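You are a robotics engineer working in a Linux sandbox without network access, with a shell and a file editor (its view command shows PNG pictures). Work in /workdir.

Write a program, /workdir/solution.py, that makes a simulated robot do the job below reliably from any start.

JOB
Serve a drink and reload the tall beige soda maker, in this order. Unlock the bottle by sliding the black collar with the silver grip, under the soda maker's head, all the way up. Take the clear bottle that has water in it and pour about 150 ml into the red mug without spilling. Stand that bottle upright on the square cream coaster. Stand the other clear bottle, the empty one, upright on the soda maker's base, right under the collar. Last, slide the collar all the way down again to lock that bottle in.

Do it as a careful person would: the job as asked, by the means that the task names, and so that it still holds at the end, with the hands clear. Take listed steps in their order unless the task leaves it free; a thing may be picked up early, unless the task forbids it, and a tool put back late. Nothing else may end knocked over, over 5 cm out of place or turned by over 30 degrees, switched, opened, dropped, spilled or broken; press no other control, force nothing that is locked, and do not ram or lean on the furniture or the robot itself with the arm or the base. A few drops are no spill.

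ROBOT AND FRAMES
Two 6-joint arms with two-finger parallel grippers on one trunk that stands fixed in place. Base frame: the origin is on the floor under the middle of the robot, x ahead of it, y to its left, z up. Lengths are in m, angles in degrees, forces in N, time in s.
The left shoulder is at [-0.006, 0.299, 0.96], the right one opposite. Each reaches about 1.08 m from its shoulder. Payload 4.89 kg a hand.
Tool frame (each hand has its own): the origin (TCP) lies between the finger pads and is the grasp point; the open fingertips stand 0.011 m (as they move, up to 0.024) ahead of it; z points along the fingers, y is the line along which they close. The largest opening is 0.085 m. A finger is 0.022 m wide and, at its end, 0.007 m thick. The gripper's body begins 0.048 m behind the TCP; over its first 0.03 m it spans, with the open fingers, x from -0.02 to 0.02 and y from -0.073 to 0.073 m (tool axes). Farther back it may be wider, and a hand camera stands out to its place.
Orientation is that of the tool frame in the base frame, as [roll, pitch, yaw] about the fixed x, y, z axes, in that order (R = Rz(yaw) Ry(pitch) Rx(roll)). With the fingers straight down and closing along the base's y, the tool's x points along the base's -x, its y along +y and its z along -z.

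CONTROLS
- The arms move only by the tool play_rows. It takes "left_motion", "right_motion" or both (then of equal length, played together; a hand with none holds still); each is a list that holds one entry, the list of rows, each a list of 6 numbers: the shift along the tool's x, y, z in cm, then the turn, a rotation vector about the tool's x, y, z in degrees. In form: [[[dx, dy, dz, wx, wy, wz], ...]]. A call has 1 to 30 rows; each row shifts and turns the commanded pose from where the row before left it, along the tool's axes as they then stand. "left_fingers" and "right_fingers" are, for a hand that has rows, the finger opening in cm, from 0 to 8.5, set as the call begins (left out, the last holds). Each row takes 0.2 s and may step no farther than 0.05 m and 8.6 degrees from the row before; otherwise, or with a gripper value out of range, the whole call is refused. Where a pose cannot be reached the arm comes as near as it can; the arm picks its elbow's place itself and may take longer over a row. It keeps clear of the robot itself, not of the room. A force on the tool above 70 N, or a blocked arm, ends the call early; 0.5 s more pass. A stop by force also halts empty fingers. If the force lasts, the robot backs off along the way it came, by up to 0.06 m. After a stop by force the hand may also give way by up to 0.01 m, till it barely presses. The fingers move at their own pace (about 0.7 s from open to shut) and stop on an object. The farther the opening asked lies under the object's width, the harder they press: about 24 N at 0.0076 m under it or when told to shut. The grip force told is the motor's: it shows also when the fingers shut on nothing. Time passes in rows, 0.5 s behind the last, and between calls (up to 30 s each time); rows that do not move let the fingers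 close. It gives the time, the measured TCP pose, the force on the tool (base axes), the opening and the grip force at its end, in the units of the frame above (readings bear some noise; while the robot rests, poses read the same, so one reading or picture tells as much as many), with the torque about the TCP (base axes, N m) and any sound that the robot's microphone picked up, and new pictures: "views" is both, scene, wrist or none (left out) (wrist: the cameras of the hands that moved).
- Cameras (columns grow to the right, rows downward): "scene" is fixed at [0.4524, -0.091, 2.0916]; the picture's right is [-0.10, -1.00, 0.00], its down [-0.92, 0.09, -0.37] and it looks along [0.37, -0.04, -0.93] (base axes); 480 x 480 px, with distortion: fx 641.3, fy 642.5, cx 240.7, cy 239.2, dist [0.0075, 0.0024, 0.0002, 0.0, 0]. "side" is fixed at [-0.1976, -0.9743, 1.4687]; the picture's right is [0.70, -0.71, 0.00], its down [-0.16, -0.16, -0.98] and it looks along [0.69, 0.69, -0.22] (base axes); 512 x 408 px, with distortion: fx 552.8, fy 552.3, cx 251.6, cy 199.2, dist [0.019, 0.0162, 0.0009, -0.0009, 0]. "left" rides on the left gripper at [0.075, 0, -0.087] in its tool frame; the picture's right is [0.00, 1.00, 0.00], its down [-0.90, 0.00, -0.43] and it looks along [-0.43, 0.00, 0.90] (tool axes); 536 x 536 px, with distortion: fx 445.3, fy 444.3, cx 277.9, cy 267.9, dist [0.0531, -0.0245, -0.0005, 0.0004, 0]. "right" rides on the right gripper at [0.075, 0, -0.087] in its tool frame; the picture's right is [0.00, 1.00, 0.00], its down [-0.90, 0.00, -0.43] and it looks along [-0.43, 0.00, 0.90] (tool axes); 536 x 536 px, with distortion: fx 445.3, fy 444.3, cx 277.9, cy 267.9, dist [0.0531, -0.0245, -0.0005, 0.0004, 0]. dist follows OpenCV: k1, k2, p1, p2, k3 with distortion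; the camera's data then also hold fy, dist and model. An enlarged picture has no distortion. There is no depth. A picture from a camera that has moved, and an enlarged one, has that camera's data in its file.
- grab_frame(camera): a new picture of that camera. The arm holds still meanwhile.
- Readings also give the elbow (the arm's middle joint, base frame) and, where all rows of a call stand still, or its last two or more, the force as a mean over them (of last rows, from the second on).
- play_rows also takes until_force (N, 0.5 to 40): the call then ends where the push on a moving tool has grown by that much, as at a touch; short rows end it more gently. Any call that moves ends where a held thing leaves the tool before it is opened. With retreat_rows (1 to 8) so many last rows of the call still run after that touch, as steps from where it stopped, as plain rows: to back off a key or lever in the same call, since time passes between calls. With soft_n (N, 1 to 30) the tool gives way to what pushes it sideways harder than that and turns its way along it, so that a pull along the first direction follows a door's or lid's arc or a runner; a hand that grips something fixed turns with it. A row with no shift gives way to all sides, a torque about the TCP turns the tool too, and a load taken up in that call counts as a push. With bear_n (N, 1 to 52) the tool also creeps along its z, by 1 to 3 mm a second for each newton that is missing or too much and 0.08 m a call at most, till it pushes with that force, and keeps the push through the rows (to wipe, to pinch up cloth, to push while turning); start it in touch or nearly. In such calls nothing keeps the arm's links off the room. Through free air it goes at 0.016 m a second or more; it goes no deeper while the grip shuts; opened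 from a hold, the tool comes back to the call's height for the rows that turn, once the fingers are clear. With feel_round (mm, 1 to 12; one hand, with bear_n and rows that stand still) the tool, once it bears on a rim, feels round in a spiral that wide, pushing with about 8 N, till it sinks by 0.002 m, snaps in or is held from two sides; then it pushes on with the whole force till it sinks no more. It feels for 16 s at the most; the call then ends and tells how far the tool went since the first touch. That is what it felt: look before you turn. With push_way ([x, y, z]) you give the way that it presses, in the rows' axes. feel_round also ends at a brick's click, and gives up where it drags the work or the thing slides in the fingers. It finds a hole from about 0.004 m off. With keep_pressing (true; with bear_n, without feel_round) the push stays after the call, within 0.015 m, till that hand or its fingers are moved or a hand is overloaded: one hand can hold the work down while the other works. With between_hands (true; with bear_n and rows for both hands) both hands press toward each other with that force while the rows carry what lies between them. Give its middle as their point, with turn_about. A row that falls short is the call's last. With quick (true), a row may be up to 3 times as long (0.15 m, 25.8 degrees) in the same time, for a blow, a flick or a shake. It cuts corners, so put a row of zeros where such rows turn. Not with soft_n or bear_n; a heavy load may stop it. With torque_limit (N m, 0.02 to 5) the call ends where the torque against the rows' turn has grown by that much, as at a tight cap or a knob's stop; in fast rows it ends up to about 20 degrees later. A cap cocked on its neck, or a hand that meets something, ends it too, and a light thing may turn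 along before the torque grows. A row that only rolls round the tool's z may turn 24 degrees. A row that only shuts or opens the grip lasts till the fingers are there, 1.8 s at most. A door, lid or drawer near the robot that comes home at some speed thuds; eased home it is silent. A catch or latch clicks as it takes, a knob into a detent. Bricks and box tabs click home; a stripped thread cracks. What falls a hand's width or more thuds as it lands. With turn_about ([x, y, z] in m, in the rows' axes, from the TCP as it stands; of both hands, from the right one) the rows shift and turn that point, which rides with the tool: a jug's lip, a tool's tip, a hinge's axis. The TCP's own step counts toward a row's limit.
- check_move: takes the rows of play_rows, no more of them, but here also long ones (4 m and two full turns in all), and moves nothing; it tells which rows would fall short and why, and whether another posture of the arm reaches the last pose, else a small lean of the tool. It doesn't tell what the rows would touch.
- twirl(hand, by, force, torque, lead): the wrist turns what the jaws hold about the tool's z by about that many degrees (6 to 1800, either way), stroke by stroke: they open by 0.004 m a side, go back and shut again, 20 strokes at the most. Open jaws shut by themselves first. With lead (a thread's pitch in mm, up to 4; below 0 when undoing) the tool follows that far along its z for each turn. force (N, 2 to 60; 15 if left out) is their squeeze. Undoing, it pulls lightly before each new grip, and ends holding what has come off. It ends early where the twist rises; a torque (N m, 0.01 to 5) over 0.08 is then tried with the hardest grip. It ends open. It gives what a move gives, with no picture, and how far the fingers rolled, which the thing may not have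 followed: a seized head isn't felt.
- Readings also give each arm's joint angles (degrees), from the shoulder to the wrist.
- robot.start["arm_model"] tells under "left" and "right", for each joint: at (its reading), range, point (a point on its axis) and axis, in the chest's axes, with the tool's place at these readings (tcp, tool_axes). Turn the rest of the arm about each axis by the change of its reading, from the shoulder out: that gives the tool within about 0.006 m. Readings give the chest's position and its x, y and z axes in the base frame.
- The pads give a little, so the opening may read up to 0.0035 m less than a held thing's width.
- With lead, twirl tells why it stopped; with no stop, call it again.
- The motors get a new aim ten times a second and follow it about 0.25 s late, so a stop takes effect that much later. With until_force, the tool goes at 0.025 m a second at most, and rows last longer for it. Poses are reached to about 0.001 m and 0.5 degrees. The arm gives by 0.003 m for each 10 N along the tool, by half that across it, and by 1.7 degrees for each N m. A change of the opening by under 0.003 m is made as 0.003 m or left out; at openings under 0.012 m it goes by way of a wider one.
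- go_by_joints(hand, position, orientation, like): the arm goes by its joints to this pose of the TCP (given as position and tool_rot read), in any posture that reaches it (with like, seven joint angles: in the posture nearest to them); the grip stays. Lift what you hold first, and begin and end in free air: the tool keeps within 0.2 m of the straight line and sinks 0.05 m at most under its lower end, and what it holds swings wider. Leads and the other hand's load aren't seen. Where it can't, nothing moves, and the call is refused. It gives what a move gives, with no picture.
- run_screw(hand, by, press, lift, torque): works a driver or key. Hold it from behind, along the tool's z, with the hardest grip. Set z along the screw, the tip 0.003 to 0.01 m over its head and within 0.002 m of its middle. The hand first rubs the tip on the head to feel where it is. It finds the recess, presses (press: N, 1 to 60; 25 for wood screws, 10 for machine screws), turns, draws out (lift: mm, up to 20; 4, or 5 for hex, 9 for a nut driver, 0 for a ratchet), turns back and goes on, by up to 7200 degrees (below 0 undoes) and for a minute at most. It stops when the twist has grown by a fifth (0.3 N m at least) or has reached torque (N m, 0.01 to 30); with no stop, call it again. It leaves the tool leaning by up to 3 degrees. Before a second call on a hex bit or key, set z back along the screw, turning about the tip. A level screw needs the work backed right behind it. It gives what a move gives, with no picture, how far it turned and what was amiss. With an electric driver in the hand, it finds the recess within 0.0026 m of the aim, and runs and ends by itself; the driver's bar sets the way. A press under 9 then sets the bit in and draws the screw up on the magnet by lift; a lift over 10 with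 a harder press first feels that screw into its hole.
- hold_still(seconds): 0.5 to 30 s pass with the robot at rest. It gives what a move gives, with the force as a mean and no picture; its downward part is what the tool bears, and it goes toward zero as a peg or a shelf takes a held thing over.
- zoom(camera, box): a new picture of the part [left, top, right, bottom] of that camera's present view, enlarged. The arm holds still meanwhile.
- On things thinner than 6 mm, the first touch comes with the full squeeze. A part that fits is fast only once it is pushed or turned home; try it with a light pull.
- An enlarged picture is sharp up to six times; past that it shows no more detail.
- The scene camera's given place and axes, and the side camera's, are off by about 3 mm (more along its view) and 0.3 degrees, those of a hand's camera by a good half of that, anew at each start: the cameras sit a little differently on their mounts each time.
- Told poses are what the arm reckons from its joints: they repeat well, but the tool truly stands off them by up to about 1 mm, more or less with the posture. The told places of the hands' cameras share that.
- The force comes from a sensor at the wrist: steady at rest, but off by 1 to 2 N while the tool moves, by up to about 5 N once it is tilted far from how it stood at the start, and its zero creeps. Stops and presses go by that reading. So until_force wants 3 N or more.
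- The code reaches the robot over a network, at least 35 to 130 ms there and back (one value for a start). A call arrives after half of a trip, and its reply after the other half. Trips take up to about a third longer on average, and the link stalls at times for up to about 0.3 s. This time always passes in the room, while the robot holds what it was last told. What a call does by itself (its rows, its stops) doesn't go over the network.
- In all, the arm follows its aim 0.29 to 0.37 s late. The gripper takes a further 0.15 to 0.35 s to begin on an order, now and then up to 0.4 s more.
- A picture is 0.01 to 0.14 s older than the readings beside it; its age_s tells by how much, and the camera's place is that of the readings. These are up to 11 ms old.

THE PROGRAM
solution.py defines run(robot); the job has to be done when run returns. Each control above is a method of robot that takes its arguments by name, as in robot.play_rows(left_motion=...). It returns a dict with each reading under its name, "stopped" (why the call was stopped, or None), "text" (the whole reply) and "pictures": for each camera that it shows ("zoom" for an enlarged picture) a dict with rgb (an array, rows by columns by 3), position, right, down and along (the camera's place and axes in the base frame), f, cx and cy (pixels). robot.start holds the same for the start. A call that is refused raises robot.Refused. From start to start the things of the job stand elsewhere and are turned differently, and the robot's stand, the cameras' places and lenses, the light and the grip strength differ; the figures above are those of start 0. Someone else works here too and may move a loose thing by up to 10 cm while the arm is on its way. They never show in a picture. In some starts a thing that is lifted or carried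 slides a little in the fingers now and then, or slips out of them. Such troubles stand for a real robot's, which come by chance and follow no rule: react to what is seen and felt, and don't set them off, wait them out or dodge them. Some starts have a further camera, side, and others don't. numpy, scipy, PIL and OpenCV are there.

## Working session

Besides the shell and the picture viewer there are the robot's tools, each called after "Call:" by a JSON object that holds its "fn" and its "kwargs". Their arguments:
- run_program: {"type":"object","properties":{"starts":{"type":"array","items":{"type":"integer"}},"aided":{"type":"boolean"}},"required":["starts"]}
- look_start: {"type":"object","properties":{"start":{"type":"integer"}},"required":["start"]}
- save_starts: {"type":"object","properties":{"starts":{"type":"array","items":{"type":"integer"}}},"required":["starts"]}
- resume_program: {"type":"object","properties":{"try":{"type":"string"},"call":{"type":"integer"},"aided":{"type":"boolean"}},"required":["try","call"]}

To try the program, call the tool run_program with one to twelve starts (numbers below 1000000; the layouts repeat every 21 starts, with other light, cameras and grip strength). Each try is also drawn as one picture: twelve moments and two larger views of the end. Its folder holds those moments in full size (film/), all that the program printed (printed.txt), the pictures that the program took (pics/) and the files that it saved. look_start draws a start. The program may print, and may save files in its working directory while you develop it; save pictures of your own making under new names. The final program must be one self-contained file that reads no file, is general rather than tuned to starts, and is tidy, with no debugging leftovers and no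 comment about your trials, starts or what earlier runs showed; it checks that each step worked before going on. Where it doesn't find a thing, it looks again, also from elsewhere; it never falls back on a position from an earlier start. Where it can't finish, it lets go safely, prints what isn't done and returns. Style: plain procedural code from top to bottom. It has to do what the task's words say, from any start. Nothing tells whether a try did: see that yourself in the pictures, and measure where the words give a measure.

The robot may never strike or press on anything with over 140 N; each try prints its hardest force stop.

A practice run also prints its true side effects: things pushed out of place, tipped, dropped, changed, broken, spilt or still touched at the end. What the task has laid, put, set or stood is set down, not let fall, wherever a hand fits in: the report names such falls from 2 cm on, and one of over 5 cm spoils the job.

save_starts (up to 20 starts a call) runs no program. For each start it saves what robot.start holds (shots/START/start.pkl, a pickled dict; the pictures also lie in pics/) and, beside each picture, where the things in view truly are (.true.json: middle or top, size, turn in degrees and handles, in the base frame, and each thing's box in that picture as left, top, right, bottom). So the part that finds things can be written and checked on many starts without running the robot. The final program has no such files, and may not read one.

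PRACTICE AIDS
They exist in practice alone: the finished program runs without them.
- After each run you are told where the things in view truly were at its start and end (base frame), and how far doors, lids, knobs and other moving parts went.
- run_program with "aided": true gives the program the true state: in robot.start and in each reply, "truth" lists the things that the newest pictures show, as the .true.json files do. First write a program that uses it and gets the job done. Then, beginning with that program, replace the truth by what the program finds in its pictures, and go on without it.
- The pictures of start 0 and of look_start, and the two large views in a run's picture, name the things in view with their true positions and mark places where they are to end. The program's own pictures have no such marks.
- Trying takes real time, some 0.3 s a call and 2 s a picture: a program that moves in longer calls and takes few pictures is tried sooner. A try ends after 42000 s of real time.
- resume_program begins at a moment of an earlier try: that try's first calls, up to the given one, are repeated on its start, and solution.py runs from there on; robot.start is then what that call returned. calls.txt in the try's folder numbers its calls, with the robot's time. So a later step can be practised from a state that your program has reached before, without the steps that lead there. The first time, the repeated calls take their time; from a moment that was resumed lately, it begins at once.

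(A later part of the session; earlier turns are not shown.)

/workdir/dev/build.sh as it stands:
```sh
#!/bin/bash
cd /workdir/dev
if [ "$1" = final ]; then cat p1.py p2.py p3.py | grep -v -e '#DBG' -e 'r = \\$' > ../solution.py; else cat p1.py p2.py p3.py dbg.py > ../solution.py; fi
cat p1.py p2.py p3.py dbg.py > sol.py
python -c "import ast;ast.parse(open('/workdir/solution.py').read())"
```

View /workdir/dev/g.png

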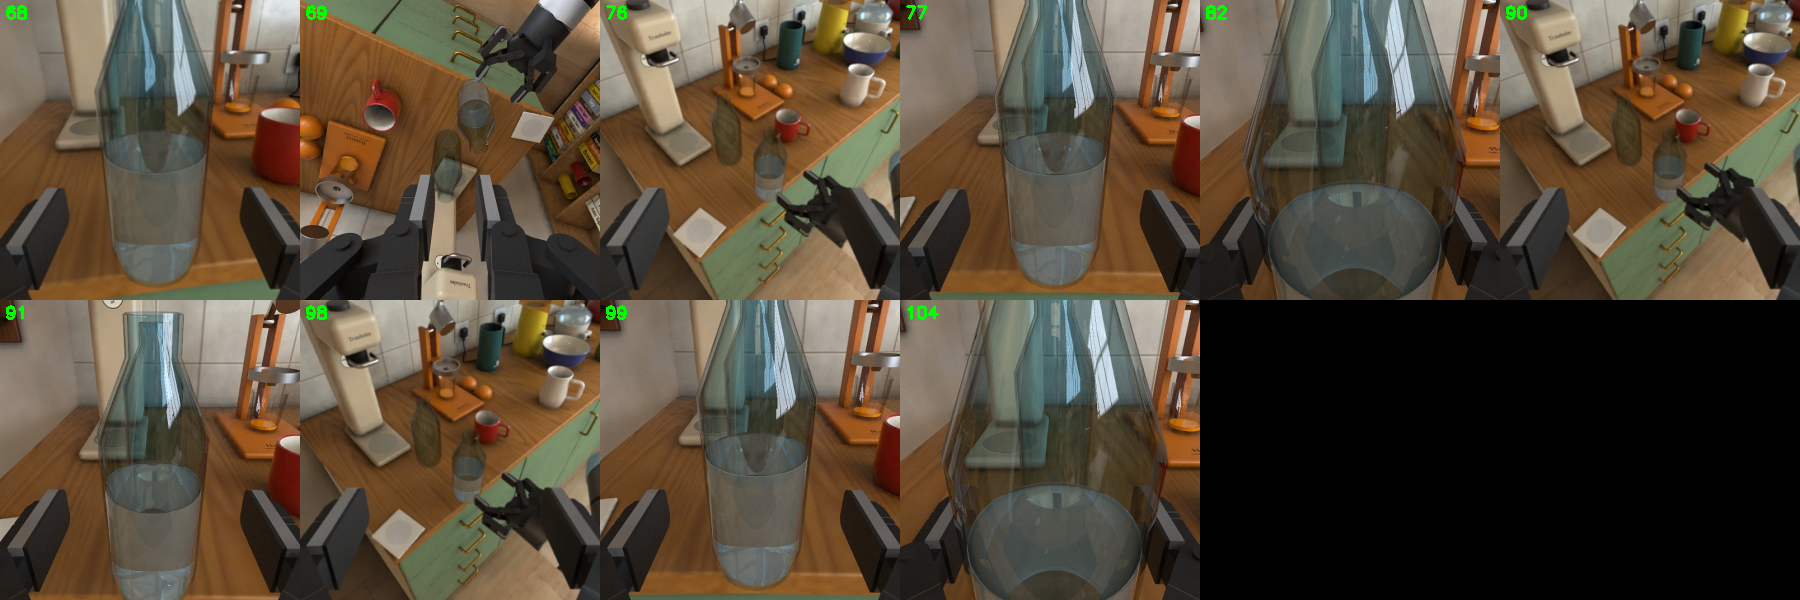

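```bash
cd /workdir/dev && ./build.sh final && cd /workdir && python -c "import ast;ast.parse(open('solution.py').read())" && wc -l solution.py && grep -n "DBG\|truth\|pickle\|open(" solution.py; awk 'length>118' solution.py | wc -l; diff dev/final_v1.py solution.py
```

```text
1344 solution.py
0
604c604,605
<             errors = np.array([0.004, 0.004] if distance > 1.0 else [0.007, 0.001 + 0.002 * distance])
---
>             from_above = [0.011 if place[2] > COUNTER else 0.004, 0.004]      # glass shows badly on a pale base
>             errors = np.array(from_above if distance > 1.0 else [0.007, 0.001 + 0.002 * distance])
914c915
<     """What the bottle now lacks has gone into the mug."""
---
>     """Once the pouring has begun, what the bottle now lacks has gone into the mug."""
916c917
<         job['poured'] += job['water'] - volume
---
>         job['poured'] += job['water'] - volume if job['poured'] else 0.0
1055c1056
<                 job['water'] = volume
---
>                 note_water(job, volume)
1248c1249
<     """Pour a serving into the mug, most of it at once, and check it by the water left in the bottle."""
---
>     """Pour a serving into the mug, each time most of what is missing, and check it by the water left."""
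1267,1269c1268,1269
<         missing = SERVING - job['poured']
<         felt = tip(job, heading, side, missing if missing < 70 else missing - 30)
<         note_water(job, job['water'] - felt)
---
>         felt = tip(job, heading, side, 0.8 * (SERVING - job['poured']))
>         job['water'], job['poured'] = job['water'] - felt, job['poured'] + felt
```

```bash
cd /workdir && sed -n 1,460p solution.py
```

```text
"""Serve a drink from the soda maker's bottle and reload the maker with the empty one.

Things are found by fitting their outlines to the camera pictures, and every move is
checked against a simple model of what stands on the counter. All that is known about the
robot and the things is kept in one dict, `job`. A pose is a pair (position, axes).
"""
import contextlib
import heapq
import itertools
import time
import warnings

import cv2
import numpy as np
from scipy.spatial.transform import Rotation

# Heights over the floor (m).
COUNTER = 0.900
COASTER_TOP = 0.905
SEAT_TOP = 0.920
GRIP_DOWN = 1.164           # the collar's silver grip, locked
COLLAR_TRAVEL = 0.046

# The bottle: outer radius by height over its foot, and the inside (m).
PROFILE = ([0.0, 0.15, 0.2, 0.223], [0.04, 0.04, 0.018, 0.018])
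WALL = 0.002
FLOOR = 0.004
LIP = (0.018, 0.223)
ML_PER_M = 1e6 * np.pi * (PROFILE[1][0] - WALL) ** 2
SERVING = 150.0             # ml

UP = np.array([0.0, 0.0, 1.0])
OTHER = {'left': 'right', 'right': 'left'}
# An arm is (hand, wrist): its wrist joint lies over the tool, or under it, which reaches farther.
OVER, UNDER = 1, -1
CAMERA_ROLL = {OVER: 0, UNDER: 180}
PARK = {OVER: np.array([0.47, 0.185, 1.38]), UNDER: np.array([0.52, 0.185, 1.42])}      # the left hand's
OPEN = 0.085
STAND_OFF = 0.08
LIFT = 0.028


# ---------------------------------------------------------------- geometry

def turn(axis, degrees):
    return Rotation.from_rotvec(np.asarray(axis, float) * np.radians(degrees)).as_matrix()


def ahead(heading):
    return np.array([np.cos(np.radians(heading)), np.sin(np.radians(heading)), 0.0])


def heading_of(direction):
    return np.degrees(np.arctan2(direction[1], direction[0]))


def tool_axes(heading, pitch=0, roll=0):
    """Fingers along the heading and pitched down; without roll the camera is on top."""
    level = np.array([[0.0, 0.0, 1.0], [0.0, -1.0, 0.0], [1.0, 0.0, 0.0]])
    return turn(UP, heading) @ turn([0, 1, 0], pitch) @ level @ turn(UP, roll)


def shifted(pose, by):
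    return pose[0] + by, pose[1]


def rings(*circles, step=10):
    """Points on level circles, each given as (radius, height)."""
    a = np.radians(np.arange(0, 360, step))
    return np.vstack([np.c_[r * np.cos(a), r * np.sin(a), z + 0 * a] for r, z in circles])


def grid(xs, ys, zs):
    return np.stack(np.meshgrid(xs, ys, zs, indexing='ij'), -1).reshape(-1, 3).astype(float)


def between(a, b, shares):
    """Positions and axes at these shares of the straight way from pose a to pose b."""
    spin = Rotation.from_matrix(a[1].T @ b[1]).as_rotvec()
    return (a[0] + np.outer(shares, b[0] - a[0]),
            a[1] @ Rotation.from_rotvec(np.outer(shares, spin)).as_matrix())


def steps_between(a, b, metres, degrees):
    angle = np.degrees(np.arccos(np.clip((np.trace(a[1].T @ b[1]) - 1) / 2, -1, 1)))
    return int(max(1, np.ceil(np.linalg.norm(b[0] - a[0]) / metres), np.ceil(angle / degrees)))


def side_hold(wrist, height, pitch, depth):
    """Pose, in the tool frame, of a bottle gripped this high over its foot and short of its axis."""
    axes = tool_axes(0, pitch, CAMERA_ROLL[wrist]).T
    return axes @ np.array([depth, 0.0, -height]), axes


def hand_for(hold, foot, axes):
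    """The hand's pose that gives a held bottle this foot and these axes."""
    tool = axes @ hold[1].T
    return foot - tool @ hold[0], tool


def grip_height(hold):
    return -(hold[1].T @ hold[0])[2]


def watching(arm, target, offset=(0, 0, 0)):
    """A pose out of the way, from which the hand's camera faces the target."""
    hand, wrist = arm
    outward = 1 if hand == 'left' else -1
    place = (PARK[wrist] + offset) * [1, outward, 1]
    sight = target - place - ([-0.05, 0, 0.1] if wrist == OVER else [-0.1, 0, 0.05])
    heading = outward * np.clip(outward * heading_of(sight), -45, 18)
    pitch = np.degrees(np.arctan2(-sight[2], np.hypot(*sight[:2]))) - 21 * wrist
    return place, tool_axes(heading, np.clip(pitch, 0, 22 if wrist == OVER else 75), CAMERA_ROLL[wrist])


def resting(arm):
    return watching(arm, np.array([0.9, 0.0 if arm[0] == 'left' else -0.22, 1.05]))


# ---------------------------------------------------------------- room to move

def arm_balls(arm, places, axes, opening):
    """Balls (centres, radii) that cover hand and forearm, and the reach to spare at each pose."""
    finger = opening / 2 + 0.006
    knuckle = 0.042 + 0.14 * opening
    balls = [(0, s * y, z, r) for s in (1, -1) for y, z, r in (
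        (finger, 0.006, 0.011), (finger, -0.008, 0.011), (finger + 0.003, -0.023, 0.012),
        (knuckle, -0.048, 0.021), (knuckle - 0.002, -0.075, 0.022))]
    balls = np.array(balls + [
        (0, 0, -0.08, 0.03), (0, 0, -0.115, 0.041), (0, 0, -0.155, 0.043), (0, 0, -0.2, 0.047),
        (0, 0, -0.242, 0.052), (-0.04, 0, -0.1, 0.025), (0.05, 0, -0.11, 0.025),
        (0.081, 0.008, -0.1, 0.024), (0.081, -0.008, -0.1, 0.024)])
    centres = places[:, None] + balls[:, :3] @ axes.transpose(0, 2, 1)

    mirror = np.array([1.0, 1.0 if arm[0] == 'right' else -1.0, 1.0])
    base = np.array([0.06, -0.42, 0.96])
    upper, fore, offset = 0.425, 0.392, 0.134
    along = axes[:, :, 2] * mirror
    wrist = places * mirror - 0.242 * along - base
    out = np.hypot(wrist[:, 0], wrist[:, 1])
    pan = np.arctan2(wrist[:, 1], wrist[:, 0]) - np.arcsin(offset / np.maximum(out, offset))
    forward = np.c_[np.cos(pan), np.sin(pan), 0 * pan]
    inward = np.c_[-np.sin(pan), np.cos(pan), 0 * pan]
    rise = arm[1] * np.cross(along, inward)
    bend = np.linalg.norm(rise, axis=1)
    joint = wrist + 0.1 * rise / np.maximum(bend, 1e-6)[:, None]
    end = joint - offset * inward
    span = np.linalg.norm(end, axis=1)
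    lift = np.arctan2(end[:, 2], (end * forward).sum(1)) + np.arccos(
        np.clip((upper ** 2 + span ** 2 - fore ** 2) / (2 * upper * span), -1, 1))
    elbow = upper * (np.cos(lift)[:, None] * forward + np.outer(np.sin(lift), UP))
    links = [joint, (joint + end) / 2] + [end + k * (elbow - end) for k in np.arange(0, 1, 0.18)]
    links = (np.stack(links, 1) + base) * mirror
    nod = (np.arctan2(((end - elbow) * forward).sum(1), (end - elbow)[:, 2])
           - np.arctan2(rise[:, 2], -(rise * forward).sum(1)))
    spare = np.min([upper + fore - 0.008 - span, out - 0.2, 0.2 * (bend - 0.3),
                    0.5 * (along * forward).sum(1), 0.3 * ((along * inward).sum(1) + 0.8),
                    0.2 * (nod + np.radians(64))], axis=0)
    return (np.concatenate([centres, links], 1),
            np.r_[balls[:, 3], np.full(links.shape[1], 0.055)], spare)


def arm_of(job, hand):
    return hand, job['wrist'][hand]


def balls_at(job, arm, pose):
    centres, radii, _ = arm_balls(arm, pose[0][None], pose[1][None], job['opening'][arm[0]])
    return zip(centres[0], radii)


def ground_under(job, place):
    """The point under a place, on the maker's base or else on the counter."""
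    x, y, _ = place - job['maker']
    return np.r_[place[:2], SEAT_TOP if -0.07 < x < 0.16 and abs(y) < 0.06 else COUNTER]


def obstacles(job, hand, without=(), other=None):
    """Upright boxes with round corners: x, y, half length, half width, radius, bottom, top.

    The other arm counts as resting, unless it is given as (arm, pose).
    """
    def post(place, radius, top, bottom=COUNTER):
        return [place[0], place[1], 0, 0, radius, bottom, top]

    boxes = [[1.0, 0, 0.4, 2, 0, 0, COUNTER], [1.7, 0, 0.5, 2, 0, 0, 3], [0, 1.25, 2, 0.5, 0, 0, 3]]
    if 'maker' in job:
        (x, y, _), grip = job['maker'], GRIP_DOWN + job['raised']
        boxes += [[x + 0.045, y, 0.11, 0.055, 0.005, COUNTER, SEAT_TOP],
                  [x + 0.105, y, 0.035, 0.035, 0.01, COUNTER, 1.3],
                  [x + 0.0125, y, 0.0425, 0.033, 0.015, 1.232, 1.312]]
        if 'collar' not in without:
            boxes += [post((x, y), 0.024, 1.24, grip - 0.02),
                      [x - 0.03, y, 0.028, 0.03, 0.005, grip - 0.005, grip + 0.005]]
    if 'mug' in job:
        boxes += [post(job['mug'], 0.041, 0.986), post(job['mug'] + 0.058 * ahead(job['handle']), 0.022, 0.973)]
    if 'coaster' in job:
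        boxes += [post(job['coaster'], 0.06, COASTER_TOP)]
    for name in sorted(job.keys() & {'full', 'empty'} - {*without, job['held']}):
        boxes += [post(job[name], radius, job[name][2] + top)
                  for radius, top in ((0.04, 0.165), (0.033, 0.185), (0.024, 0.2), (0.018, 0.224))]
    if 'jug' in job:
        boxes += [post(job['jug'], 0.055, 1.032), post(job['jug'], 0.095, 1.02, 0.92)]
    if 'press' in job:
        x, y = job['press'][:2]
        boxes += [post((x, y), 0.053, 1.052), [x + 0.005, y, 0.125, 0.08, 0, COUNTER, 0.917],
                  [x - 0.03, y - 0.125, 0.045, 0, 0.042, COUNTER, 0.942],
                  [x + 0.06, y, 0.08, 0, 0.04, 1.1, 1.4], [x + 0.1, y, 0.03, 0.03, 0, COUNTER, 1.2]]
    other = other or (arm_of(job, OTHER[hand]), resting(arm_of(job, OTHER[hand])))
    boxes += [post(c, r + 0.025, c[2] + r + 0.025, c[2] - r - 0.025) for c, r in balls_at(job, *other)]
    return np.array(boxes)


# Points on a held bottle, with room under it in case it slides.
SKIN = rings(*[(np.interp(z, *PROFILE), z)
               for z in (-0.012, 0.04, 0.08, 0.12, 0.15, 0.175, 0.2, 0.223)], step=30)


def risk(arm, way, boxes, hold=None, opening=OPEN, leaving=False):
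    """How near a way through poses comes to things and to the arm's limits; inf if it fails.

    A hand that is leaving a tight place may be as near to things as it is at first.
    """
    parts = [between(a, b, np.linspace(0, 1, steps_between(a, b, 0.015, 6) + 1))
             for a, b in zip(way, way[1:])]
    places, axes = (np.concatenate(part) for part in zip(*parts))
    centres, radii, spare = arm_balls(arm, places, axes, opening)
    if spare.min() < (min(0, spare[0]) if leaving else 0):
        return np.inf
    if hold is not None:
        skin = places[:, None] + (SKIN @ hold[1].T + hold[0]) @ axes.transpose(0, 2, 1)
        centres, radii = np.concatenate([centres, skin], 1), np.r_[radii, np.zeros(len(SKIN))]
    x, y, z = centres.astype(np.float32).transpose(2, 0, 1)[..., None]
    bx, by, length, width, radius, bottom, top = boxes.astype(np.float32).T
    beside = np.hypot(np.maximum(abs(x - bx) - length, 0), np.maximum(abs(y - by) - width, 0)) - radius
    over = np.maximum(z - top, bottom - z)
    gaps = np.hypot(np.maximum(beside, 0), np.maximum(over, 0)) + np.minimum(np.maximum(beside, over), 0)
    gaps = (gaps - radii[:, None]).min(1)
    if (gaps < (np.minimum(0.002, gaps[0] - 0.0005) if leaving else 0.002)).any():
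        return np.inf
    return float(np.exp(-np.r_[gaps.min(0), spare.min() + 0.01].clip(0) / 0.01).sum())


def route(arm, start, goal, boxes, hold=None, opening=OPEN):
    """A short, roomy way from start to goal, by poses behind and over both; None without one."""
    nodes = [start, goal]
    for pose in (start, goal):
        backs = [0 * UP] + [-far * ahead(heading_of(pose[1][:, 2]) + side)
                            for far in (0.05, 0.13) for side in (0, 40, -40, 80, -80)]
        lifts = {0.0, 0.04, max(0.0, 1.15 - pose[0][2]), max(0.0, 1.29 - pose[0][2])}
        nodes += [shifted(pose, back + lift * UP) for back in backs for lift in sorted(lifts)
                  if lift or back.any()]
    places = np.array([node[0] for node in nodes])
    length = np.linalg.norm(places[:, None] - places, axis=2) + 0.06
    rest = np.r_[length[0, 1], 0, length[2:, 1]]
    queue, done = [(0.0, 0.0, True, [0])], set()
    while queue:
        _, cost, checked, path = heapq.heappop(queue)
        node = path[-1]
        if node in done:
            continue
        if not checked:
            cost += 1.5 * risk(arm, [nodes[i] for i in path[-2:]], boxes, hold, opening, len(path) == 2)
            if np.isfinite(cost):
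                heapq.heappush(queue, (cost + rest[node], cost, True, path))
            continue
        if node == 1:
            return [nodes[i] for i in path[1:]]
        done.add(node)
        for i in set(range(len(nodes))) - done:
            total = cost + length[node, i]
            heapq.heappush(queue, (total + rest[i], total, False, path + [i]))
    return None


# ---------------------------------------------------------------- ways to work

HEADINGS = np.arange(-90, 91, 7.5)
# Grips on a bottle: (cost, arm, hold).
GRIPS = [(cost, (hand, wrist), side_hold(wrist, height, pitch, depth))
         for hand in OTHER for cost, wrist, height, pitch, depth in (
             (0.0, OVER, 0.11, 0, 0.002), (0.1, OVER, 0.13, 0, 0.002), (0.15, OVER, 0.125, 15, 0.004),
             (0.2, UNDER, 0.115, 30, 0.003), (0.4, UNDER, 0.135, 30, 0.003), (0.4, UNDER, 0.13, 20, 0.003),
             (4.0, UNDER, 0.21, 45, 0.0))]


def collar_way(job, heading, pitch, roll, raised):
    """Up to the collar's grip, along with it to that height, and away."""
    axes = tool_axes(heading, pitch, roll)
    grip = job['maker'] + [-0.058, 0, GRIP_DOWN - COUNTER - 0.001] - 0.012 * axes[:, 2]
    start, end = (grip + job['raised'] * UP, axes), (grip + raised * UP, axes)
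    return [shifted(start, -0.06 * ahead(heading)), start, end, shifted(end, -0.06 * ahead(heading))]


def steadying_way(job, heading, pitch, side):
    """The shut hand's way to just over a front corner of the maker's base."""
    axes = tool_axes(heading, pitch, CAMERA_ROLL[UNDER])
    corner = job['maker'] + [-0.053, 0.038 * side, SEAT_TOP - COUNTER]
    pose = (corner + 0.008 * UP - axes @ [0.011, 0, 0.024], axes)
    return [shifted(pose, 0.02 * UP - 0.03 * ahead(heading)), pose]


def grasp_way(foot, heading, hold):
    """The open hand's way up to a standing bottle."""
    pose = hand_for(hold, foot, turn(UP, heading))
    return [shifted(pose, -STAND_OFF * ahead(heading)), pose]


def setting_way(job, foot, heading, hold):
    """A held bottle's way to just over its place: from in front on the maker, else from above."""
    pose = hand_for(hold, foot + LIFT * UP, turn(UP, heading))
    on_maker = ground_under(job, foot)[2] == SEAT_TOP
    return [shifted(pose, -0.1 * ahead(heading) if on_maker else 0.03 * UP), pose]


def pouring_way(job, heading, side, hold, tilts):
    """Poses that tip the bottle to one side with its lip close over the mug."""
    way = []
    for tilt in tilts:
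        axes = turn(ahead(heading), side * tilt) @ turn(UP, heading)
        back = np.interp(tilt, [0, 30, 60, 76], [0.08, 0.04, 0.014, 0.011])
        height = np.interp(tilt, [0, 30, 60, 70, 76], [0.335, 0.27, 0.165, 0.12, 0.102])
        lip = job['mug'] + back * ahead(heading + 90 * side) + height * UP
        way.append(hand_for(hold, lip - axes @ [0, -side * LIP[0], LIP[1]], axes))
    return way


def ranked(choices):
    return sorted((choice for choice in choices if np.isfinite(choice[0])), key=lambda choice: choice[0])


def steadying_choices(job, hand, other):
    """Ways to hold the maker down beside the other arm, best first: (cost, way)."""
    boxes = obstacles(job, hand, other=other)
    boxes[boxes[:, 6] > SEAT_TOP, 6] += 0.02        # the arm sinks as it presses
    ways = [steadying_way(job, *choice) for choice in itertools.product(HEADINGS[::2], (42, 55, 70), (1, -1))]
    return ranked((risk((hand, UNDER), way, boxes, opening=0.0), way) for way in ways)


def collar_choices(job, raised):
    """Ways to slide the collar, upward with room to hold the maker down: (cost, arm, heading, pitch, roll)."""
    choices = []
    for arm in itertools.product(OTHER, (OVER, UNDER)):
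        boxes = obstacles(job, arm[0], ['collar'])
        for heading, pitch, roll in itertools.product(np.arange(-30, 31, 15), (0, 15, 25), (90, -90)):
            way = collar_way(job, heading, pitch, roll, raised)
            cost = risk(arm, way[:2], boxes, opening=0.022) + risk(arm, way[1:], boxes, opening=0.016)
            if raised and np.isfinite(cost):
                holding = steadying_choices(job, OTHER[arm[0]], (arm, way[1]))
                cost += holding[0][0] if holding else 10.0
            cost += abs(heading) / 150 + pitch / 100 + (arm[1] == UNDER)
            choices.append((cost, arm, heading, pitch, roll))
    return ranked(choices)


def standing_choices(job, name, foot, arm, hold):
    """Ways to take a bottle up from this place or to stand it there: (cost, heading)."""
    boxes = obstacles(job, arm[0], [name])
    return ranked((risk(arm, grasp_way(foot, heading, hold), boxes) + abs(heading) / 1000
                   + risk(arm, setting_way(job, foot, heading, hold), boxes, hold), heading)
                  for heading in HEADINGS)


def pouring_choices(job, arm, hold):
    """Ways to pour: (cost, heading, side)."""
    boxes = obstacles(job, arm[0], ['full'])
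    return ranked((risk(arm, pouring_way(job, heading, side, hold, (0, 30, 60, 70, 76, 94)), boxes, hold)
                   + abs(heading) / 1000, heading, side) for heading in HEADINGS for side in (1, -1))


def grip_costs(job, name, foot):
    """For each grip, the cost of standing the bottle at this place, or of pouring for None."""
    costs = []
    for _, arm, hold in GRIPS:
        if foot is None:
            choices = pouring_choices(job, arm, hold) if arm[1] == OVER else []
        else:
            choices = standing_choices(job, name, foot, arm, hold)
        costs.append(choices[0][0] if choices else np.inf)
    return np.array(costs)


def room_at(job, name, spots):
    """How far each spot on the counter lies from all things but this bottle."""
    boxes = obstacles(job, 'left', [name])
    boxes = boxes[(boxes[:, 6] > COUNTER) & (boxes[:, 5] < 1.2)]
    beyond = np.maximum(abs(spots[:, None, :2] - boxes[:, :2]) - boxes[:, 2:4], 0)
    return (np.linalg.norm(beyond, axis=2) - boxes[:, 4]).min(1)


def free_spots(job, name):
    """The roomiest places for a bottle on the front of the counter, within reach of both hands."""
    spots = grid(np.arange(0.69, 0.87, 0.02), np.arange(-0.3, 0.13, 0.02), [COUNTER])
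    room = room_at(job, name, spots)
    chosen = []
    for i in np.argsort(-room):
        if room[i] > 0.055 and all(np.linalg.norm(spots[i] - spot) > 0.06 for spot in chosen):
            chosen.append(spots[i])
    return chosen[:6]


def uses_of(job, name):
    """What a bottle still has to do: None for the pouring, then the place where it is to stand."""
    if name == 'empty':
        return [job['maker'] + (SEAT_TOP - COUNTER) * UP]
    return [None] * (not job['served']) + [job['coaster'] + (COASTER_TOP - COUNTER) * UP]


def grip_plans(job, name, uses, start):
    """Grips for a bottle's uses, best first, given each one's cost so far: (cost, grip, spot).

    A spot is where to stand the bottle first and take it anew, if the grip serves badly as it is.
    """
    own = np.array([grip[0] for grip in GRIPS])
    steps = [grip_costs(job, name, use) for use in uses]
    spots = free_spots(job, name) if (start + sum(steps)).min() > 3.0 else []
    stops = [grip_costs(job, name, spot) for spot in spots]
    rest = 0
    for step in reversed(steps):
        ways = np.array([step + rest] + [stop + 0.5 + (own + stop + step + rest).min() for stop in stops])
        rest = ways.min(0)
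    return ranked((cost, grip, ([None] + spots)[way])
                  for grip, (cost, way) in enumerate(zip(start + rest, ways.argmin(0))))


def taking_plans(job, name, uses):
    return grip_plans(job, name, uses, [grip[0] for grip in GRIPS] + grip_costs(job, name, job[name]))


def spot_aside(job):
    """Where to stand the empty bottle beforehand if the full one will shut it in; else None."""
    def cost(state, name):
        choices = taking_plans(state, name, uses_of(state, name))
        return choices[0][0] if choices else np.inf

    def total(spot):
        now = dict(job, empty=spot)
        return cost(now, 'full') + cost(dict(now, full=uses_of(job, 'full')[-1]), 'empty')

    staying = total(job['empty'])
    if staying < 7.0:
        return None
    start = grip_costs(job, 'empty', job['empty'])
    choices = ranked(((start + grip_costs(job, 'empty', spot)).min() + total(spot), spot)
                     for spot in free_spots(job, 'empty')[:4])
    return choices[0][1] if choices and choices[0][0] < staying else None


# ---------------------------------------------------------------- seeing

# A model is a list of convex parts: (points, tests, parts that hide its outline). A test weighs
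# how log red, green and blue change from outside the outline to at least some depth (m) inside.
GLASS = [((-3.0, 0.0, 0.0), 0.0), ((-9.0, 4.5, 4.5), 0.012)]
DARK = [((-0.5, -0.5, -0.5), 0.0)]
PALE = [((-2.5, 0.0, 2.5), 0.005), ((0.0, 0.0, 2.0), 0.0)]
GREY = [((-3.0, 3.0, 0.0), 0.0)]
RED = [((3.0, -3.0, 0.0), 0.0), ((5.0, -7.5, 2.5), 0.005)]

BODY = rings((0.036, 0.0), (0.04, 0.012), (0.04, 0.15), (0.018, 0.2))
NECK = rings((0.018, 0.2), (0.018, 0.223))
```

```bash
cd /workdir && sed -n 460,905p solution.py
```

```text
NECK = rings((0.018, 0.2), (0.018, 0.223))
BOTTLE = [(BODY, GLASS, [NECK]), (NECK, GLASS, [BODY])]
RIM = rings((0.037, 0.0), step=4)
SURFACE = [(RIM, [(weights, 0.0)], []) for weights in ((-2.0, -2.0, -2.0), (-8.0, 0.0, 8.0), (-8.0, 0.0, 8.0))]
COLLAR = rings((0.024, 0.245), (0.024, 0.279))
COLLAR_GRIP = grid([-0.058, -0.018], [-0.03, 0.03], [0.259, 0.269])
GAS_KEY = rings((0.02, 0.4), (0.02, 0.41)) + [0.015, 0, 0]
HEAD = grid([-0.043, 0.15], [-0.046, 0.046], [0.332, 0.4])
HEAD_FRONT = grid([-0.043], [-0.15, 0.15], [0.332, 0.4])
MUG_BODY = rings((0.036, 0.0), (0.04, 0.01), (0.04, 0.085))
MODELS = {
    'mug': [(rings((0.0365, 0.085)), GREY, []), (MUG_BODY, RED, [rings((0.043, 0.085))])],
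    'coaster': [(grid([-0.045, 0.045], [-0.045, 0.045], [0.0, 0.005]), PALE, [])],
    'press': [(rings((0.05, 0.148)), [((-2.5, 0.0, 2.5), 0.0)], [])],
    'jug': [(rings((0.044, 0.13)), PALE, []), (rings((0.044, 0.13), (0.05, 0.03), (0.045, 0.0)), PALE, [])],
    'full': BOTTLE, 'empty': BOTTLE}
# The score that confirms a thing in its last place; a new place needs half as much again.
ENOUGH = {'maker': 0.7, 'mug': 0.55, 'coaster': 0.6, 'press': 0.6, 'jug': 0.25, 'full': 0.45, 'empty': 0.45}
BALL = rings((0.5, -0.87), (0.87, -0.5), (1.0, 0.0), (0.87, 0.5), (0.5, 0.87), step=30)


def project(picture, points):
    rays = points - picture['position']
    depth = np.maximum(rays @ picture['along'], 0.005)
    x, y = rays @ picture['right'] / depth, rays @ picture['down'] / depth
    k1, k2, p1, p2, k3 = picture.get('dist', np.zeros(5))
    r = np.minimum(x * x + y * y, 1.0)
    bulge = 1 + r * (k1 + r * (k2 + r * k3))
    x, y = x * bulge + 2 * p1 * x * y + p2 * (r + 2 * x * x), y * bulge + p1 * (r + 2 * y * y) + 2 * p2 * x * y
    return np.stack([picture['cx'] + picture['f'] * x,
                     picture['cy'] + picture.get('fy', picture['f']) * y], -1).astype(np.float32)


def prepare(job, picture):
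    """Add the log colours to a picture, blanked where the arms are in the way."""
    picture = {key: value if np.isscalar(value) else np.asarray(value)
               for key, value in picture.items() if value is not None}
    picture['log'] = cv2.GaussianBlur(np.log(picture['rgb'].astype(np.float32) + 6), (0, 0), 1.0)
    hidden = np.zeros(picture['rgb'].shape[:2], np.uint8)
    for hand in OTHER:
        for centre, radius in balls_at(job, arm_of(job, hand), job['pose'][hand]):
            if (centre - picture['position']) @ picture['along'] > radius + 0.02:
                shell = centre + radius * BALL
                cv2.fillConvexPoly(hidden, cv2.convexHull(project(picture, shell)).astype(np.int32), 1)
    picture['log'][hidden > 0] = np.nan
    return picture


def colours(picture, pixels):
    return cv2.remap(picture['log'], pixels.astype(np.float32), None, cv2.INTER_LINEAR,
                     borderValue=(np.nan,) * 3)


def outside(picture, points, part):
    """Which of the points show outside a convex part."""
    hull = cv2.convexHull(project(picture, part))
    return np.array([cv2.pointPolygonTest(hull, (float(u), float(v)), True) < 0.5
                     for u, v in project(picture, points)])


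def outline(picture, part, count):
    """Points evenly along a convex part's outline, and the outward direction in the picture at each."""
    pixels = project(picture, part)
    hull = cv2.convexHull(pixels, returnPoints=False).ravel()
    hull = np.r_[hull, hull[0]]
    edges = np.diff(pixels[hull], axis=0)
    lengths = np.maximum(np.linalg.norm(edges, axis=1), 1e-6)
    ends = np.r_[0, np.cumsum(lengths)]
    marks = (np.arange(count) + 0.5) * ends[-1] / count
    i = np.searchsorted(ends, marks) - 1
    share = ((marks - ends[i]) / lengths[i])[:, None]
    return (part[hull[i]] * (1 - share) + part[hull[i + 1]] * share,
            np.c_[edges[i, 1], -edges[i, 0]] / lengths[i, None])


def match(picture, model, place, shifts, gap, axes=np.eye(3), marks=72):
    """How well the model's outline shows, up to 1, at each shift from a place."""
    total, count = np.zeros(len(shifts)), 1e-6
    for part, tests, covers in model:
        points, normals = outline(picture, part @ axes.T + place, marks)
        scale = picture['f'] / np.linalg.norm(points.mean(0) - picture['position'])
        for cover in covers:
            keep = outside(picture, points, cover @ axes.T + place)
            points, normals = points[keep], normals[keep]
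            if not keep.any():
                break
        else:
            pixels = project(picture, points + shifts[:, None])
            around = colours(picture, pixels + max(1.3, gap * scale) * normals)
            steps = [(colours(picture, pixels - max(1.3, max(gap, depth) * scale) * normals) - around)
                     @ np.float32(weights) for weights, depth in tests]
            total += np.nansum(np.tanh(np.min(steps, axis=0)), axis=1)
            count += len(points)
    return total / count


def square(radius, step):
    marks = np.arange(-radius, radius + 1e-9, step)
    return grid(marks, marks, [0.0])


def refine(pictures, model, place, axes=np.eye(3)):
    """Where the model fits best close to a place; near pictures count most."""
    for radius, step, gap in ((0.009, 0.0015, 0.003), (0.003, 0.0003, 0.0012)):
        shifts = square(radius, step)
        fit = sum(match(picture, model, place, shifts, gap, axes)
                  / np.linalg.norm(picture['position'] - place) for picture in pictures)
        place = place + shifts[fit.argmax()]
    return place


def model_of(job, name):
    if name == 'maker':
        return [(COLLAR + job['raised'] * UP, DARK, [HEAD]), (GAS_KEY, DARK, [HEAD_FRONT])]
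    return MODELS[name]


def search(job, name, pictures, tiles):
    """The place on these 10 cm tiles where a thing shows best: (score, place, axes)."""
    model, shifts = model_of(job, name), square(0.05, 0.005)
    last = job.get(name, np.full(3, np.inf))
    taken = [job[other] for other in ('maker', 'full', 'empty')
             if other in job and other != job['held'] and np.linalg.norm((job[other] - last)[:2]) > 0.03]
    best = (-np.inf, None, None)
    for tile, angle in itertools.product(tiles, range(0, 90, 10) if name == 'coaster' else [0]):
        axes, places = turn(UP, angle), tile + shifts
        scores = sum(match(picture, model, tile, shifts, 0.005, axes) for picture in pictures)
        scores += 0.15 * (np.linalg.norm(places - last, axis=1) < 0.015)
        for place in taken:
            scores[np.linalg.norm((places - place)[:, :2], axis=1) < 0.06] = -1
        if scores.max() > best[0]:
            best = (scores.max(), places[scores.argmax()], axes)
    return best


def sightings_in(pictures, model, place, axes):
    """Where each picture puts a thing near a place, and with what weight, by the camera's spot."""
    sightings = {}
    for picture in pictures:
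        seen = refine([picture], model, place, axes)
        score = match(picture, model, seen, np.zeros((1, 3)), 0.005, axes)[0]
        if score > 0.25:
            sight = seen - picture['position']
            distance = np.linalg.norm(sight)
            from_above = [0.011 if place[2] > COUNTER else 0.004, 0.004]      # glass shows badly on a pale base
            errors = np.array(from_above if distance > 1.0 else [0.007, 0.001 + 0.002 * distance])
            frame = turn(UP, heading_of(sight))[:2, :2] / (errors * max(1, 0.5 / score))
            sightings[tuple(np.round(picture['position'] / 0.08))] = (seen[:2], frame @ frame.T)
    return sightings


def fused(sightings):
    """The place that fits the sightings best, and its covariance."""
    spread = np.linalg.inv(sum(weight for _, weight in sightings.values()))
    return spread @ sum(weight @ seen for seen, weight in sightings.values()), spread


def agree(sightings, others):
    (a, spread_a), (b, spread_b) = fused(sightings), fused(others)
    return (a - b) @ np.linalg.solve(spread_a + spread_b, a - b) < 12


def handle_heading(pictures, mug):
    """The side of the mug on which its handle shows, redder than the counter around."""
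    bar = grid([0.062, 0.073], [0.0], [0.03, 0.045, 0.06, 0.068])
    headings = np.arange(0, 360, 7.5)
    points = np.concatenate([bar @ turn(UP, heading).T for heading in headings]) + mug
    scores = np.zeros(len(points))
    for picture in pictures:
        redness = colours(picture, project(picture, points)[None])[0] @ [1.0, -1.5, 0.5]
        shows = np.isfinite(redness) & outside(picture, points, MUG_BODY + mug)
        if shows.sum() > 40:
            scores[shows] += np.clip(redness[shows] - np.median(redness[shows]) - 0.08, -0.05, 0.25)
    return headings[scores.reshape(len(headings), -1).sum(1).argmax()]


def held_pose(job):
    place, axes = job['pose'][job['working']]
    return place + axes @ job['hold'][0], axes @ job['hold'][1]


def slide_seen(job, pictures):
    """How far the held bottle's outline lies under where it should be, if that shows clearly."""
    foot, axes = held_pose(job)
    tests = [((-5.0, 0.0, 0.0), 0.0), ((-9.0, 4.5, 4.5), 0.005)]
    model = [(part, tests, covers) for part, _, covers in BOTTLE]
    depths, slides = np.arange(-0.004, 0.0061, 0.002), np.arange(-0.004, 0.0601, 0.002)
    shifts = grid(depths, np.arange(-0.003, 0.0031, 0.0015), -slides) @ axes.T
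    fit = -1000 * depths[:, None] ** 2
    for hand, picture in zip(OTHER, pictures):
        weight, gap = (1.0, 0.0008) if hand == job['working'] else (0.5, 0.002)
        scores = match(picture, model, foot, shifts, gap, axes, 160)
        fit = fit + weight * scores.reshape(len(depths), -1, len(slides)).max(1)
    fit = fit.max(0)
    return slides[fit.argmax()] if fit.max() > max(0.12, fit[slides < 0.005].max() + 0.06) else 0.0


def water_in(picture, foot, axes, least, most):
    """How much water (ml) an upright bottle holds, by the rim of its surface: (score, volume).

    The rim's size in the picture also tells how deep the bottle sits in the hand.
    """
    shifts = grid(np.arange(-0.01, 0.0111, 0.001), np.arange(-0.004, 0.0041, 0.001), np.arange(0, 0.0099, 0.0005))
    fits = []
    for level in np.arange(FLOOR + max(least, 100) / ML_PER_M, FLOOR + most / ML_PER_M, 0.01):
        scores = match(picture, SURFACE, foot + level * UP, shifts @ axes.T, 0.0003, marks=120)
        scores -= 100 * shifts[:, 0] ** 2
        fits.append((scores.max(), (level + shifts[scores.argmax(), 2] - FLOOR) * ML_PER_M))
    return max(fits)


def tilt_that_keeps(volume):
    """The tilt at which the bottle keeps just so many millilitres."""
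    cell = 0.002
    across = np.arange(-0.04, 0.04, cell) + cell / 2
    x, y, z = grid(across, across, np.arange(FLOOR, LIP[1], cell) + cell / 2).T
    inside = np.hypot(x, y) < np.interp(z, *PROFILE) - WALL
    tilts = np.radians(np.arange(100, 50, -1.0))
    kept = [((LIP[1] - z[inside]) * np.cos(tilt) > (LIP[0] - WALL - x[inside]) * np.sin(tilt)).sum()
            for tilt in tilts]
    return np.degrees(np.interp(volume, np.array(kept) * cell ** 3 * 1e6, tilts))


# ---------------------------------------------------------------- moving

def command(job, control, **arguments):
    """Call one of the robot's controls and note the readings."""
    reply = getattr(job['robot'], control)(**arguments)
    for hand in OTHER:
        if hand + '_position' in reply:
            axes = Rotation.from_euler('xyz', reply[hand + '_tool_rot'], degrees=True).as_matrix()
            job['pose'][hand] = (np.array(reply[hand + '_position']), axes)
            job['opening'][hand] = reply[hand + '_grip_width']
    return reply


def slipped(job):
    """Whether the fingers have closed farther than the held bottle allows where it was gripped."""
    return job['opening'][job['working']] < 2 * np.interp(grip_height(job['hold']), *PROFILE) - 0.0055


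def play(job, hand, poses, **options):
    """One row for each pose; a held bottle has to stay in the fingers."""
    rows = [[*(100 * a[1].T @ (b[0] - a[0])), *Rotation.from_matrix(a[1].T @ b[1]).as_rotvec(degrees=True)]
            for a, b in zip([job['pose'][hand]] + poses, poses)]
    reply = command(job, 'play_rows', **{hand + '_motion': [np.array(rows).tolist()]}, **options)
    if job['held'] and slipped(job):
        raise RuntimeError(f'the {job["held"]} bottle slipped')
    return reply


def move(job, hand, pose, step=0.04, **options):
    """Go straight to a pose, easing in and out, by at most about that step a row."""
    start = job['pose'][hand]
    count = min(30, steps_between(start, pose, step / 1.5, 5) + 1)
    shares = np.arange(1, count + 1) / count
    return play(job, hand, list(zip(*between(start, pose, shares ** 2 * (3 - 2 * shares)))), **options)


def reach(job, hand, pose, step=0.04, **options):
    """Move, and make sure that the hand got there."""
    for _ in range(2):
        stopped = move(job, hand, pose, step, **options)['stopped']
        if stopped:
            raise RuntimeError(f'the {hand} hand was {stopped}')
        if steps_between(job['pose'][hand], pose, 0.003, 1.5) == 1:
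            return
    job['shunned'].append(job['goal'])
    raise RuntimeError(f'the {hand} hand fell short of its pose')


def creep(job, hand, pose):
    """Go slowly where it is tight; a touch ends the move."""
    reach(job, hand, pose, 0.015, until_force=6)


def fingers(job, hand, opening):
    for _ in range(2):
        reply = command(job, 'play_rows', **{hand + '_motion': [[[0] * 6] * 3], hand + '_fingers': 100 * opening})
        if not reply['stopped']:
            break
    return job['opening'][hand]


def force_up(reply, hand):
    return reply.get(hand + '_mean force', reply[hand + '_contact_force'])[2]


def take_posture(job, arm):
    """Swing a free hand to its resting pose, with the wrist joint over or under the tool."""
    if job['wrist'].get(arm[0]) == arm[1]:
        return
    place, axes = resting(arm)
    like = [15, -5, 0, 60, -65, -90, 0] if arm[1] == OVER else [15, -10, 0, 70, 85, 90, 0]
    with warnings.catch_warnings(action='ignore'):
        orientation = Rotation.from_matrix(axes).as_euler('xyz', degrees=True)
    for _ in range(3):
        with contextlib.suppress(job['robot'].Refused):
            command(job, 'go_by_joints', hand=arm[0], position=place.tolist(), orientation=orientation.tolist(),
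                    like=like)
            if steps_between(job['pose'][arm[0]], (place, axes), 0.01, 3) > 1:
                break
            job['wrist'][arm[0]] = arm[1]
            return
    raise RuntimeError(f'the {arm[0]} hand did not reach its resting pose')


def follow_route(job, hand, goal, go=reach):
    """Go to a pose by a way that is clear; False if there is none."""
    hold = job['hold'] if job['held'] and hand == job['working'] else None
    boxes = obstacles(job, hand, other=(arm_of(job, OTHER[hand]), job['pose'][OTHER[hand]]))
    way = route(arm_of(job, hand), job['pose'][hand], goal, boxes, hold, job['opening'][hand])
    for pose in way or []:
        go(job, hand, pose)
    return way is not None


def rest(job, hand):
    if not follow_route(job, hand, resting(arm_of(job, hand))):
        raise RuntimeError(f'the {hand} hand has no clear way back')


def park(job):
    """Take the working hand out of the way."""
    if job['working']:
        rest(job, job['working'])
        job['working'] = None


def travel(job, arm, goal):
    """Put this arm to work and bring it to a pose; False if it has no clear way there."""
    if any(steps_between(goal, pose, 0.01, 3) == 1 for pose in job['shunned']):
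        return False
    if job['working'] and arm_of(job, job['working']) != arm:
        park(job)
    take_posture(job, arm)
    job['working'], job['goal'] = arm[0], goal
    return follow_route(job, arm[0], goal)


# ---------------------------------------------------------------- looking

TILES = grid(np.arange(0.67, 1.1, 0.1), np.arange(-0.65, 0.26, 0.1), [COUNTER])
THINGS = ('maker', 'mug', 'coaster', 'full', 'empty')
VIEWPOINTS = [(0, 0, 0), (0.11, 0.2, -0.03), (0.09, 0, -0.1)]


def pictures_of(job, target, offset=(0, 0, 0), cameras=('left', 'right', 'scene')):
    """Turn the free hands' cameras on a target and take pictures."""
    for hand in OTHER:
        if hand != job['working'] and hand in cameras and target is not None:
            pose = watching(arm_of(job, hand), target, offset)
            if steps_between(job['pose'][hand], pose, 0.01, 8) > 1:
                follow_route(job, hand, pose, move)
    job['pictures'] = [prepare(job, command(job, 'grab_frame', camera=camera)['pictures'][camera])
                       for camera in cameras]
    return job['pictures']


def note_place(job, name, pictures, tiles, strictness=1.0):
    """Look for a thing in pictures and note where it stands; False if it doesn't show."""
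    score, place, axes = search(job, name, pictures, tiles)
    moved = np.linalg.norm(place - job.get(name, np.inf)) > 0.015
    if score < max(strictness, 1.5 * moved) * ENOUGH[name]:
        return False
    model = model_of(job, name)
    sightings = sightings_in(pictures, model, refine(pictures, model, place, axes), axes)
    if not sightings:
        return False
    known = job['sightings'].get(name)
    if known and agree(known, sightings):
        sightings = known | sightings
    elif name == 'mug':
        job['handle'] = handle_heading(pictures, place)
    job[name], job['sightings'][name] = np.r_[fused(sightings)[0], place[2]], sightings
    return True


def look_around(job, name, target, areas):
    """Look for a thing on these sets of tiles, from one viewpoint after another; whether it showed."""
    views = (pictures_of(job, target, offset) for offset in VIEWPOINTS)
    found = any(note_place(job, name, pictures, tiles) for pictures in views for tiles in areas)
    for hand in OTHER.keys() - {job['working']}:
        rest(job, hand)
    return found


def draw_back(job, hand):
    """Take a hand up and to its own side, where it hides less."""
    for shift in np.array([(-0.08, 0.14, 0.1), (-0.14, 0.07, 0.15), (-0.14, 0, 0.1), (0, 0.14, 0.15), (-0.1, 0, 0)]):
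        if follow_route(job, hand, shifted(job['pose'][hand], shift * [1, 1 if hand == 'left' else -1, 1])):
            return


def find(job, name):
    """Look for a thing around its last place; then with the hand drawn back, all over and from elsewhere."""
    target, areas = np.array([0.85, -0.1, COUNTER]), [TILES]
    if name in job:
        target, areas = job[name] + (0.2 if name == 'maker' else 0.05) * UP, [job[name] + square(0.1, 0.1), TILES]
        if note_place(job, name, pictures_of(job, target), areas[0]):
            return
    if job['working']:
        draw_back(job, job['working'])
    if not look_around(job, name, target, areas):
        raise RuntimeError(f'the {name}{" bottle" * (name in ("full", "empty"))} was not found')


def find_all(job, name):
    """Find a thing again, and any other that shows clearly in the same pictures."""
    find(job, name)
    for thing in THINGS:
        if thing not in (name, job['held']):
            note_place(job, thing, job['pictures'], job[thing] + square(0.1, 0.1), strictness=2.0)


def as_planned(job, name):
    """Look at a thing and the others; whether all are still in their places, and the hand too."""
    places = {thing: job[thing] for thing in THINGS if thing != job['held']}
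    hand, pose = job['working'], job['pose'][job['working']]
    find_all(job, name)
    return (all(np.linalg.norm(job[thing] - place) < 0.012 for thing, place in places.items())
            and (steps_between(job['pose'][hand], pose, 0.01, 3) == 1 or follow_route(job, hand, pose)))


def survey(job):
    """Find everything on the counter."""
    for hand in OTHER:
        take_posture(job, (hand, UNDER))
    beside = {'press': TILES[TILES[:, 0] > 0.9], 'jug': TILES[(TILES[:, 0] < 0.9) & (TILES[:, 1] < -0.4)]}
    areas = dict.fromkeys(('maker', 'mug', 'coaster', 'empty'), TILES) | beside
    pictures = pictures_of(job, None)
    for name in [name for name, tiles in areas.items() if not note_place(job, name, pictures, tiles)]:
        if name in beside:
            look_around(job, name, beside[name].mean(0), [beside[name]])
        else:
            find(job, name)
    job['full'], job['sightings']['full'] = uses_of(job, 'empty')[0], job['sightings']['maker']


def sees_water(job):
    """Whether the full bottle is in a sound grip, with the hand's camera looking down on the water."""
    return job['held'] == 'full' and job['grip'] is not None and job['wrist'][job['working']] == OVER


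def water_seen(job, least, most):
    """The millilitres in the gripped bottle, by the camera of the hand that grips it; None if they don't show."""
```

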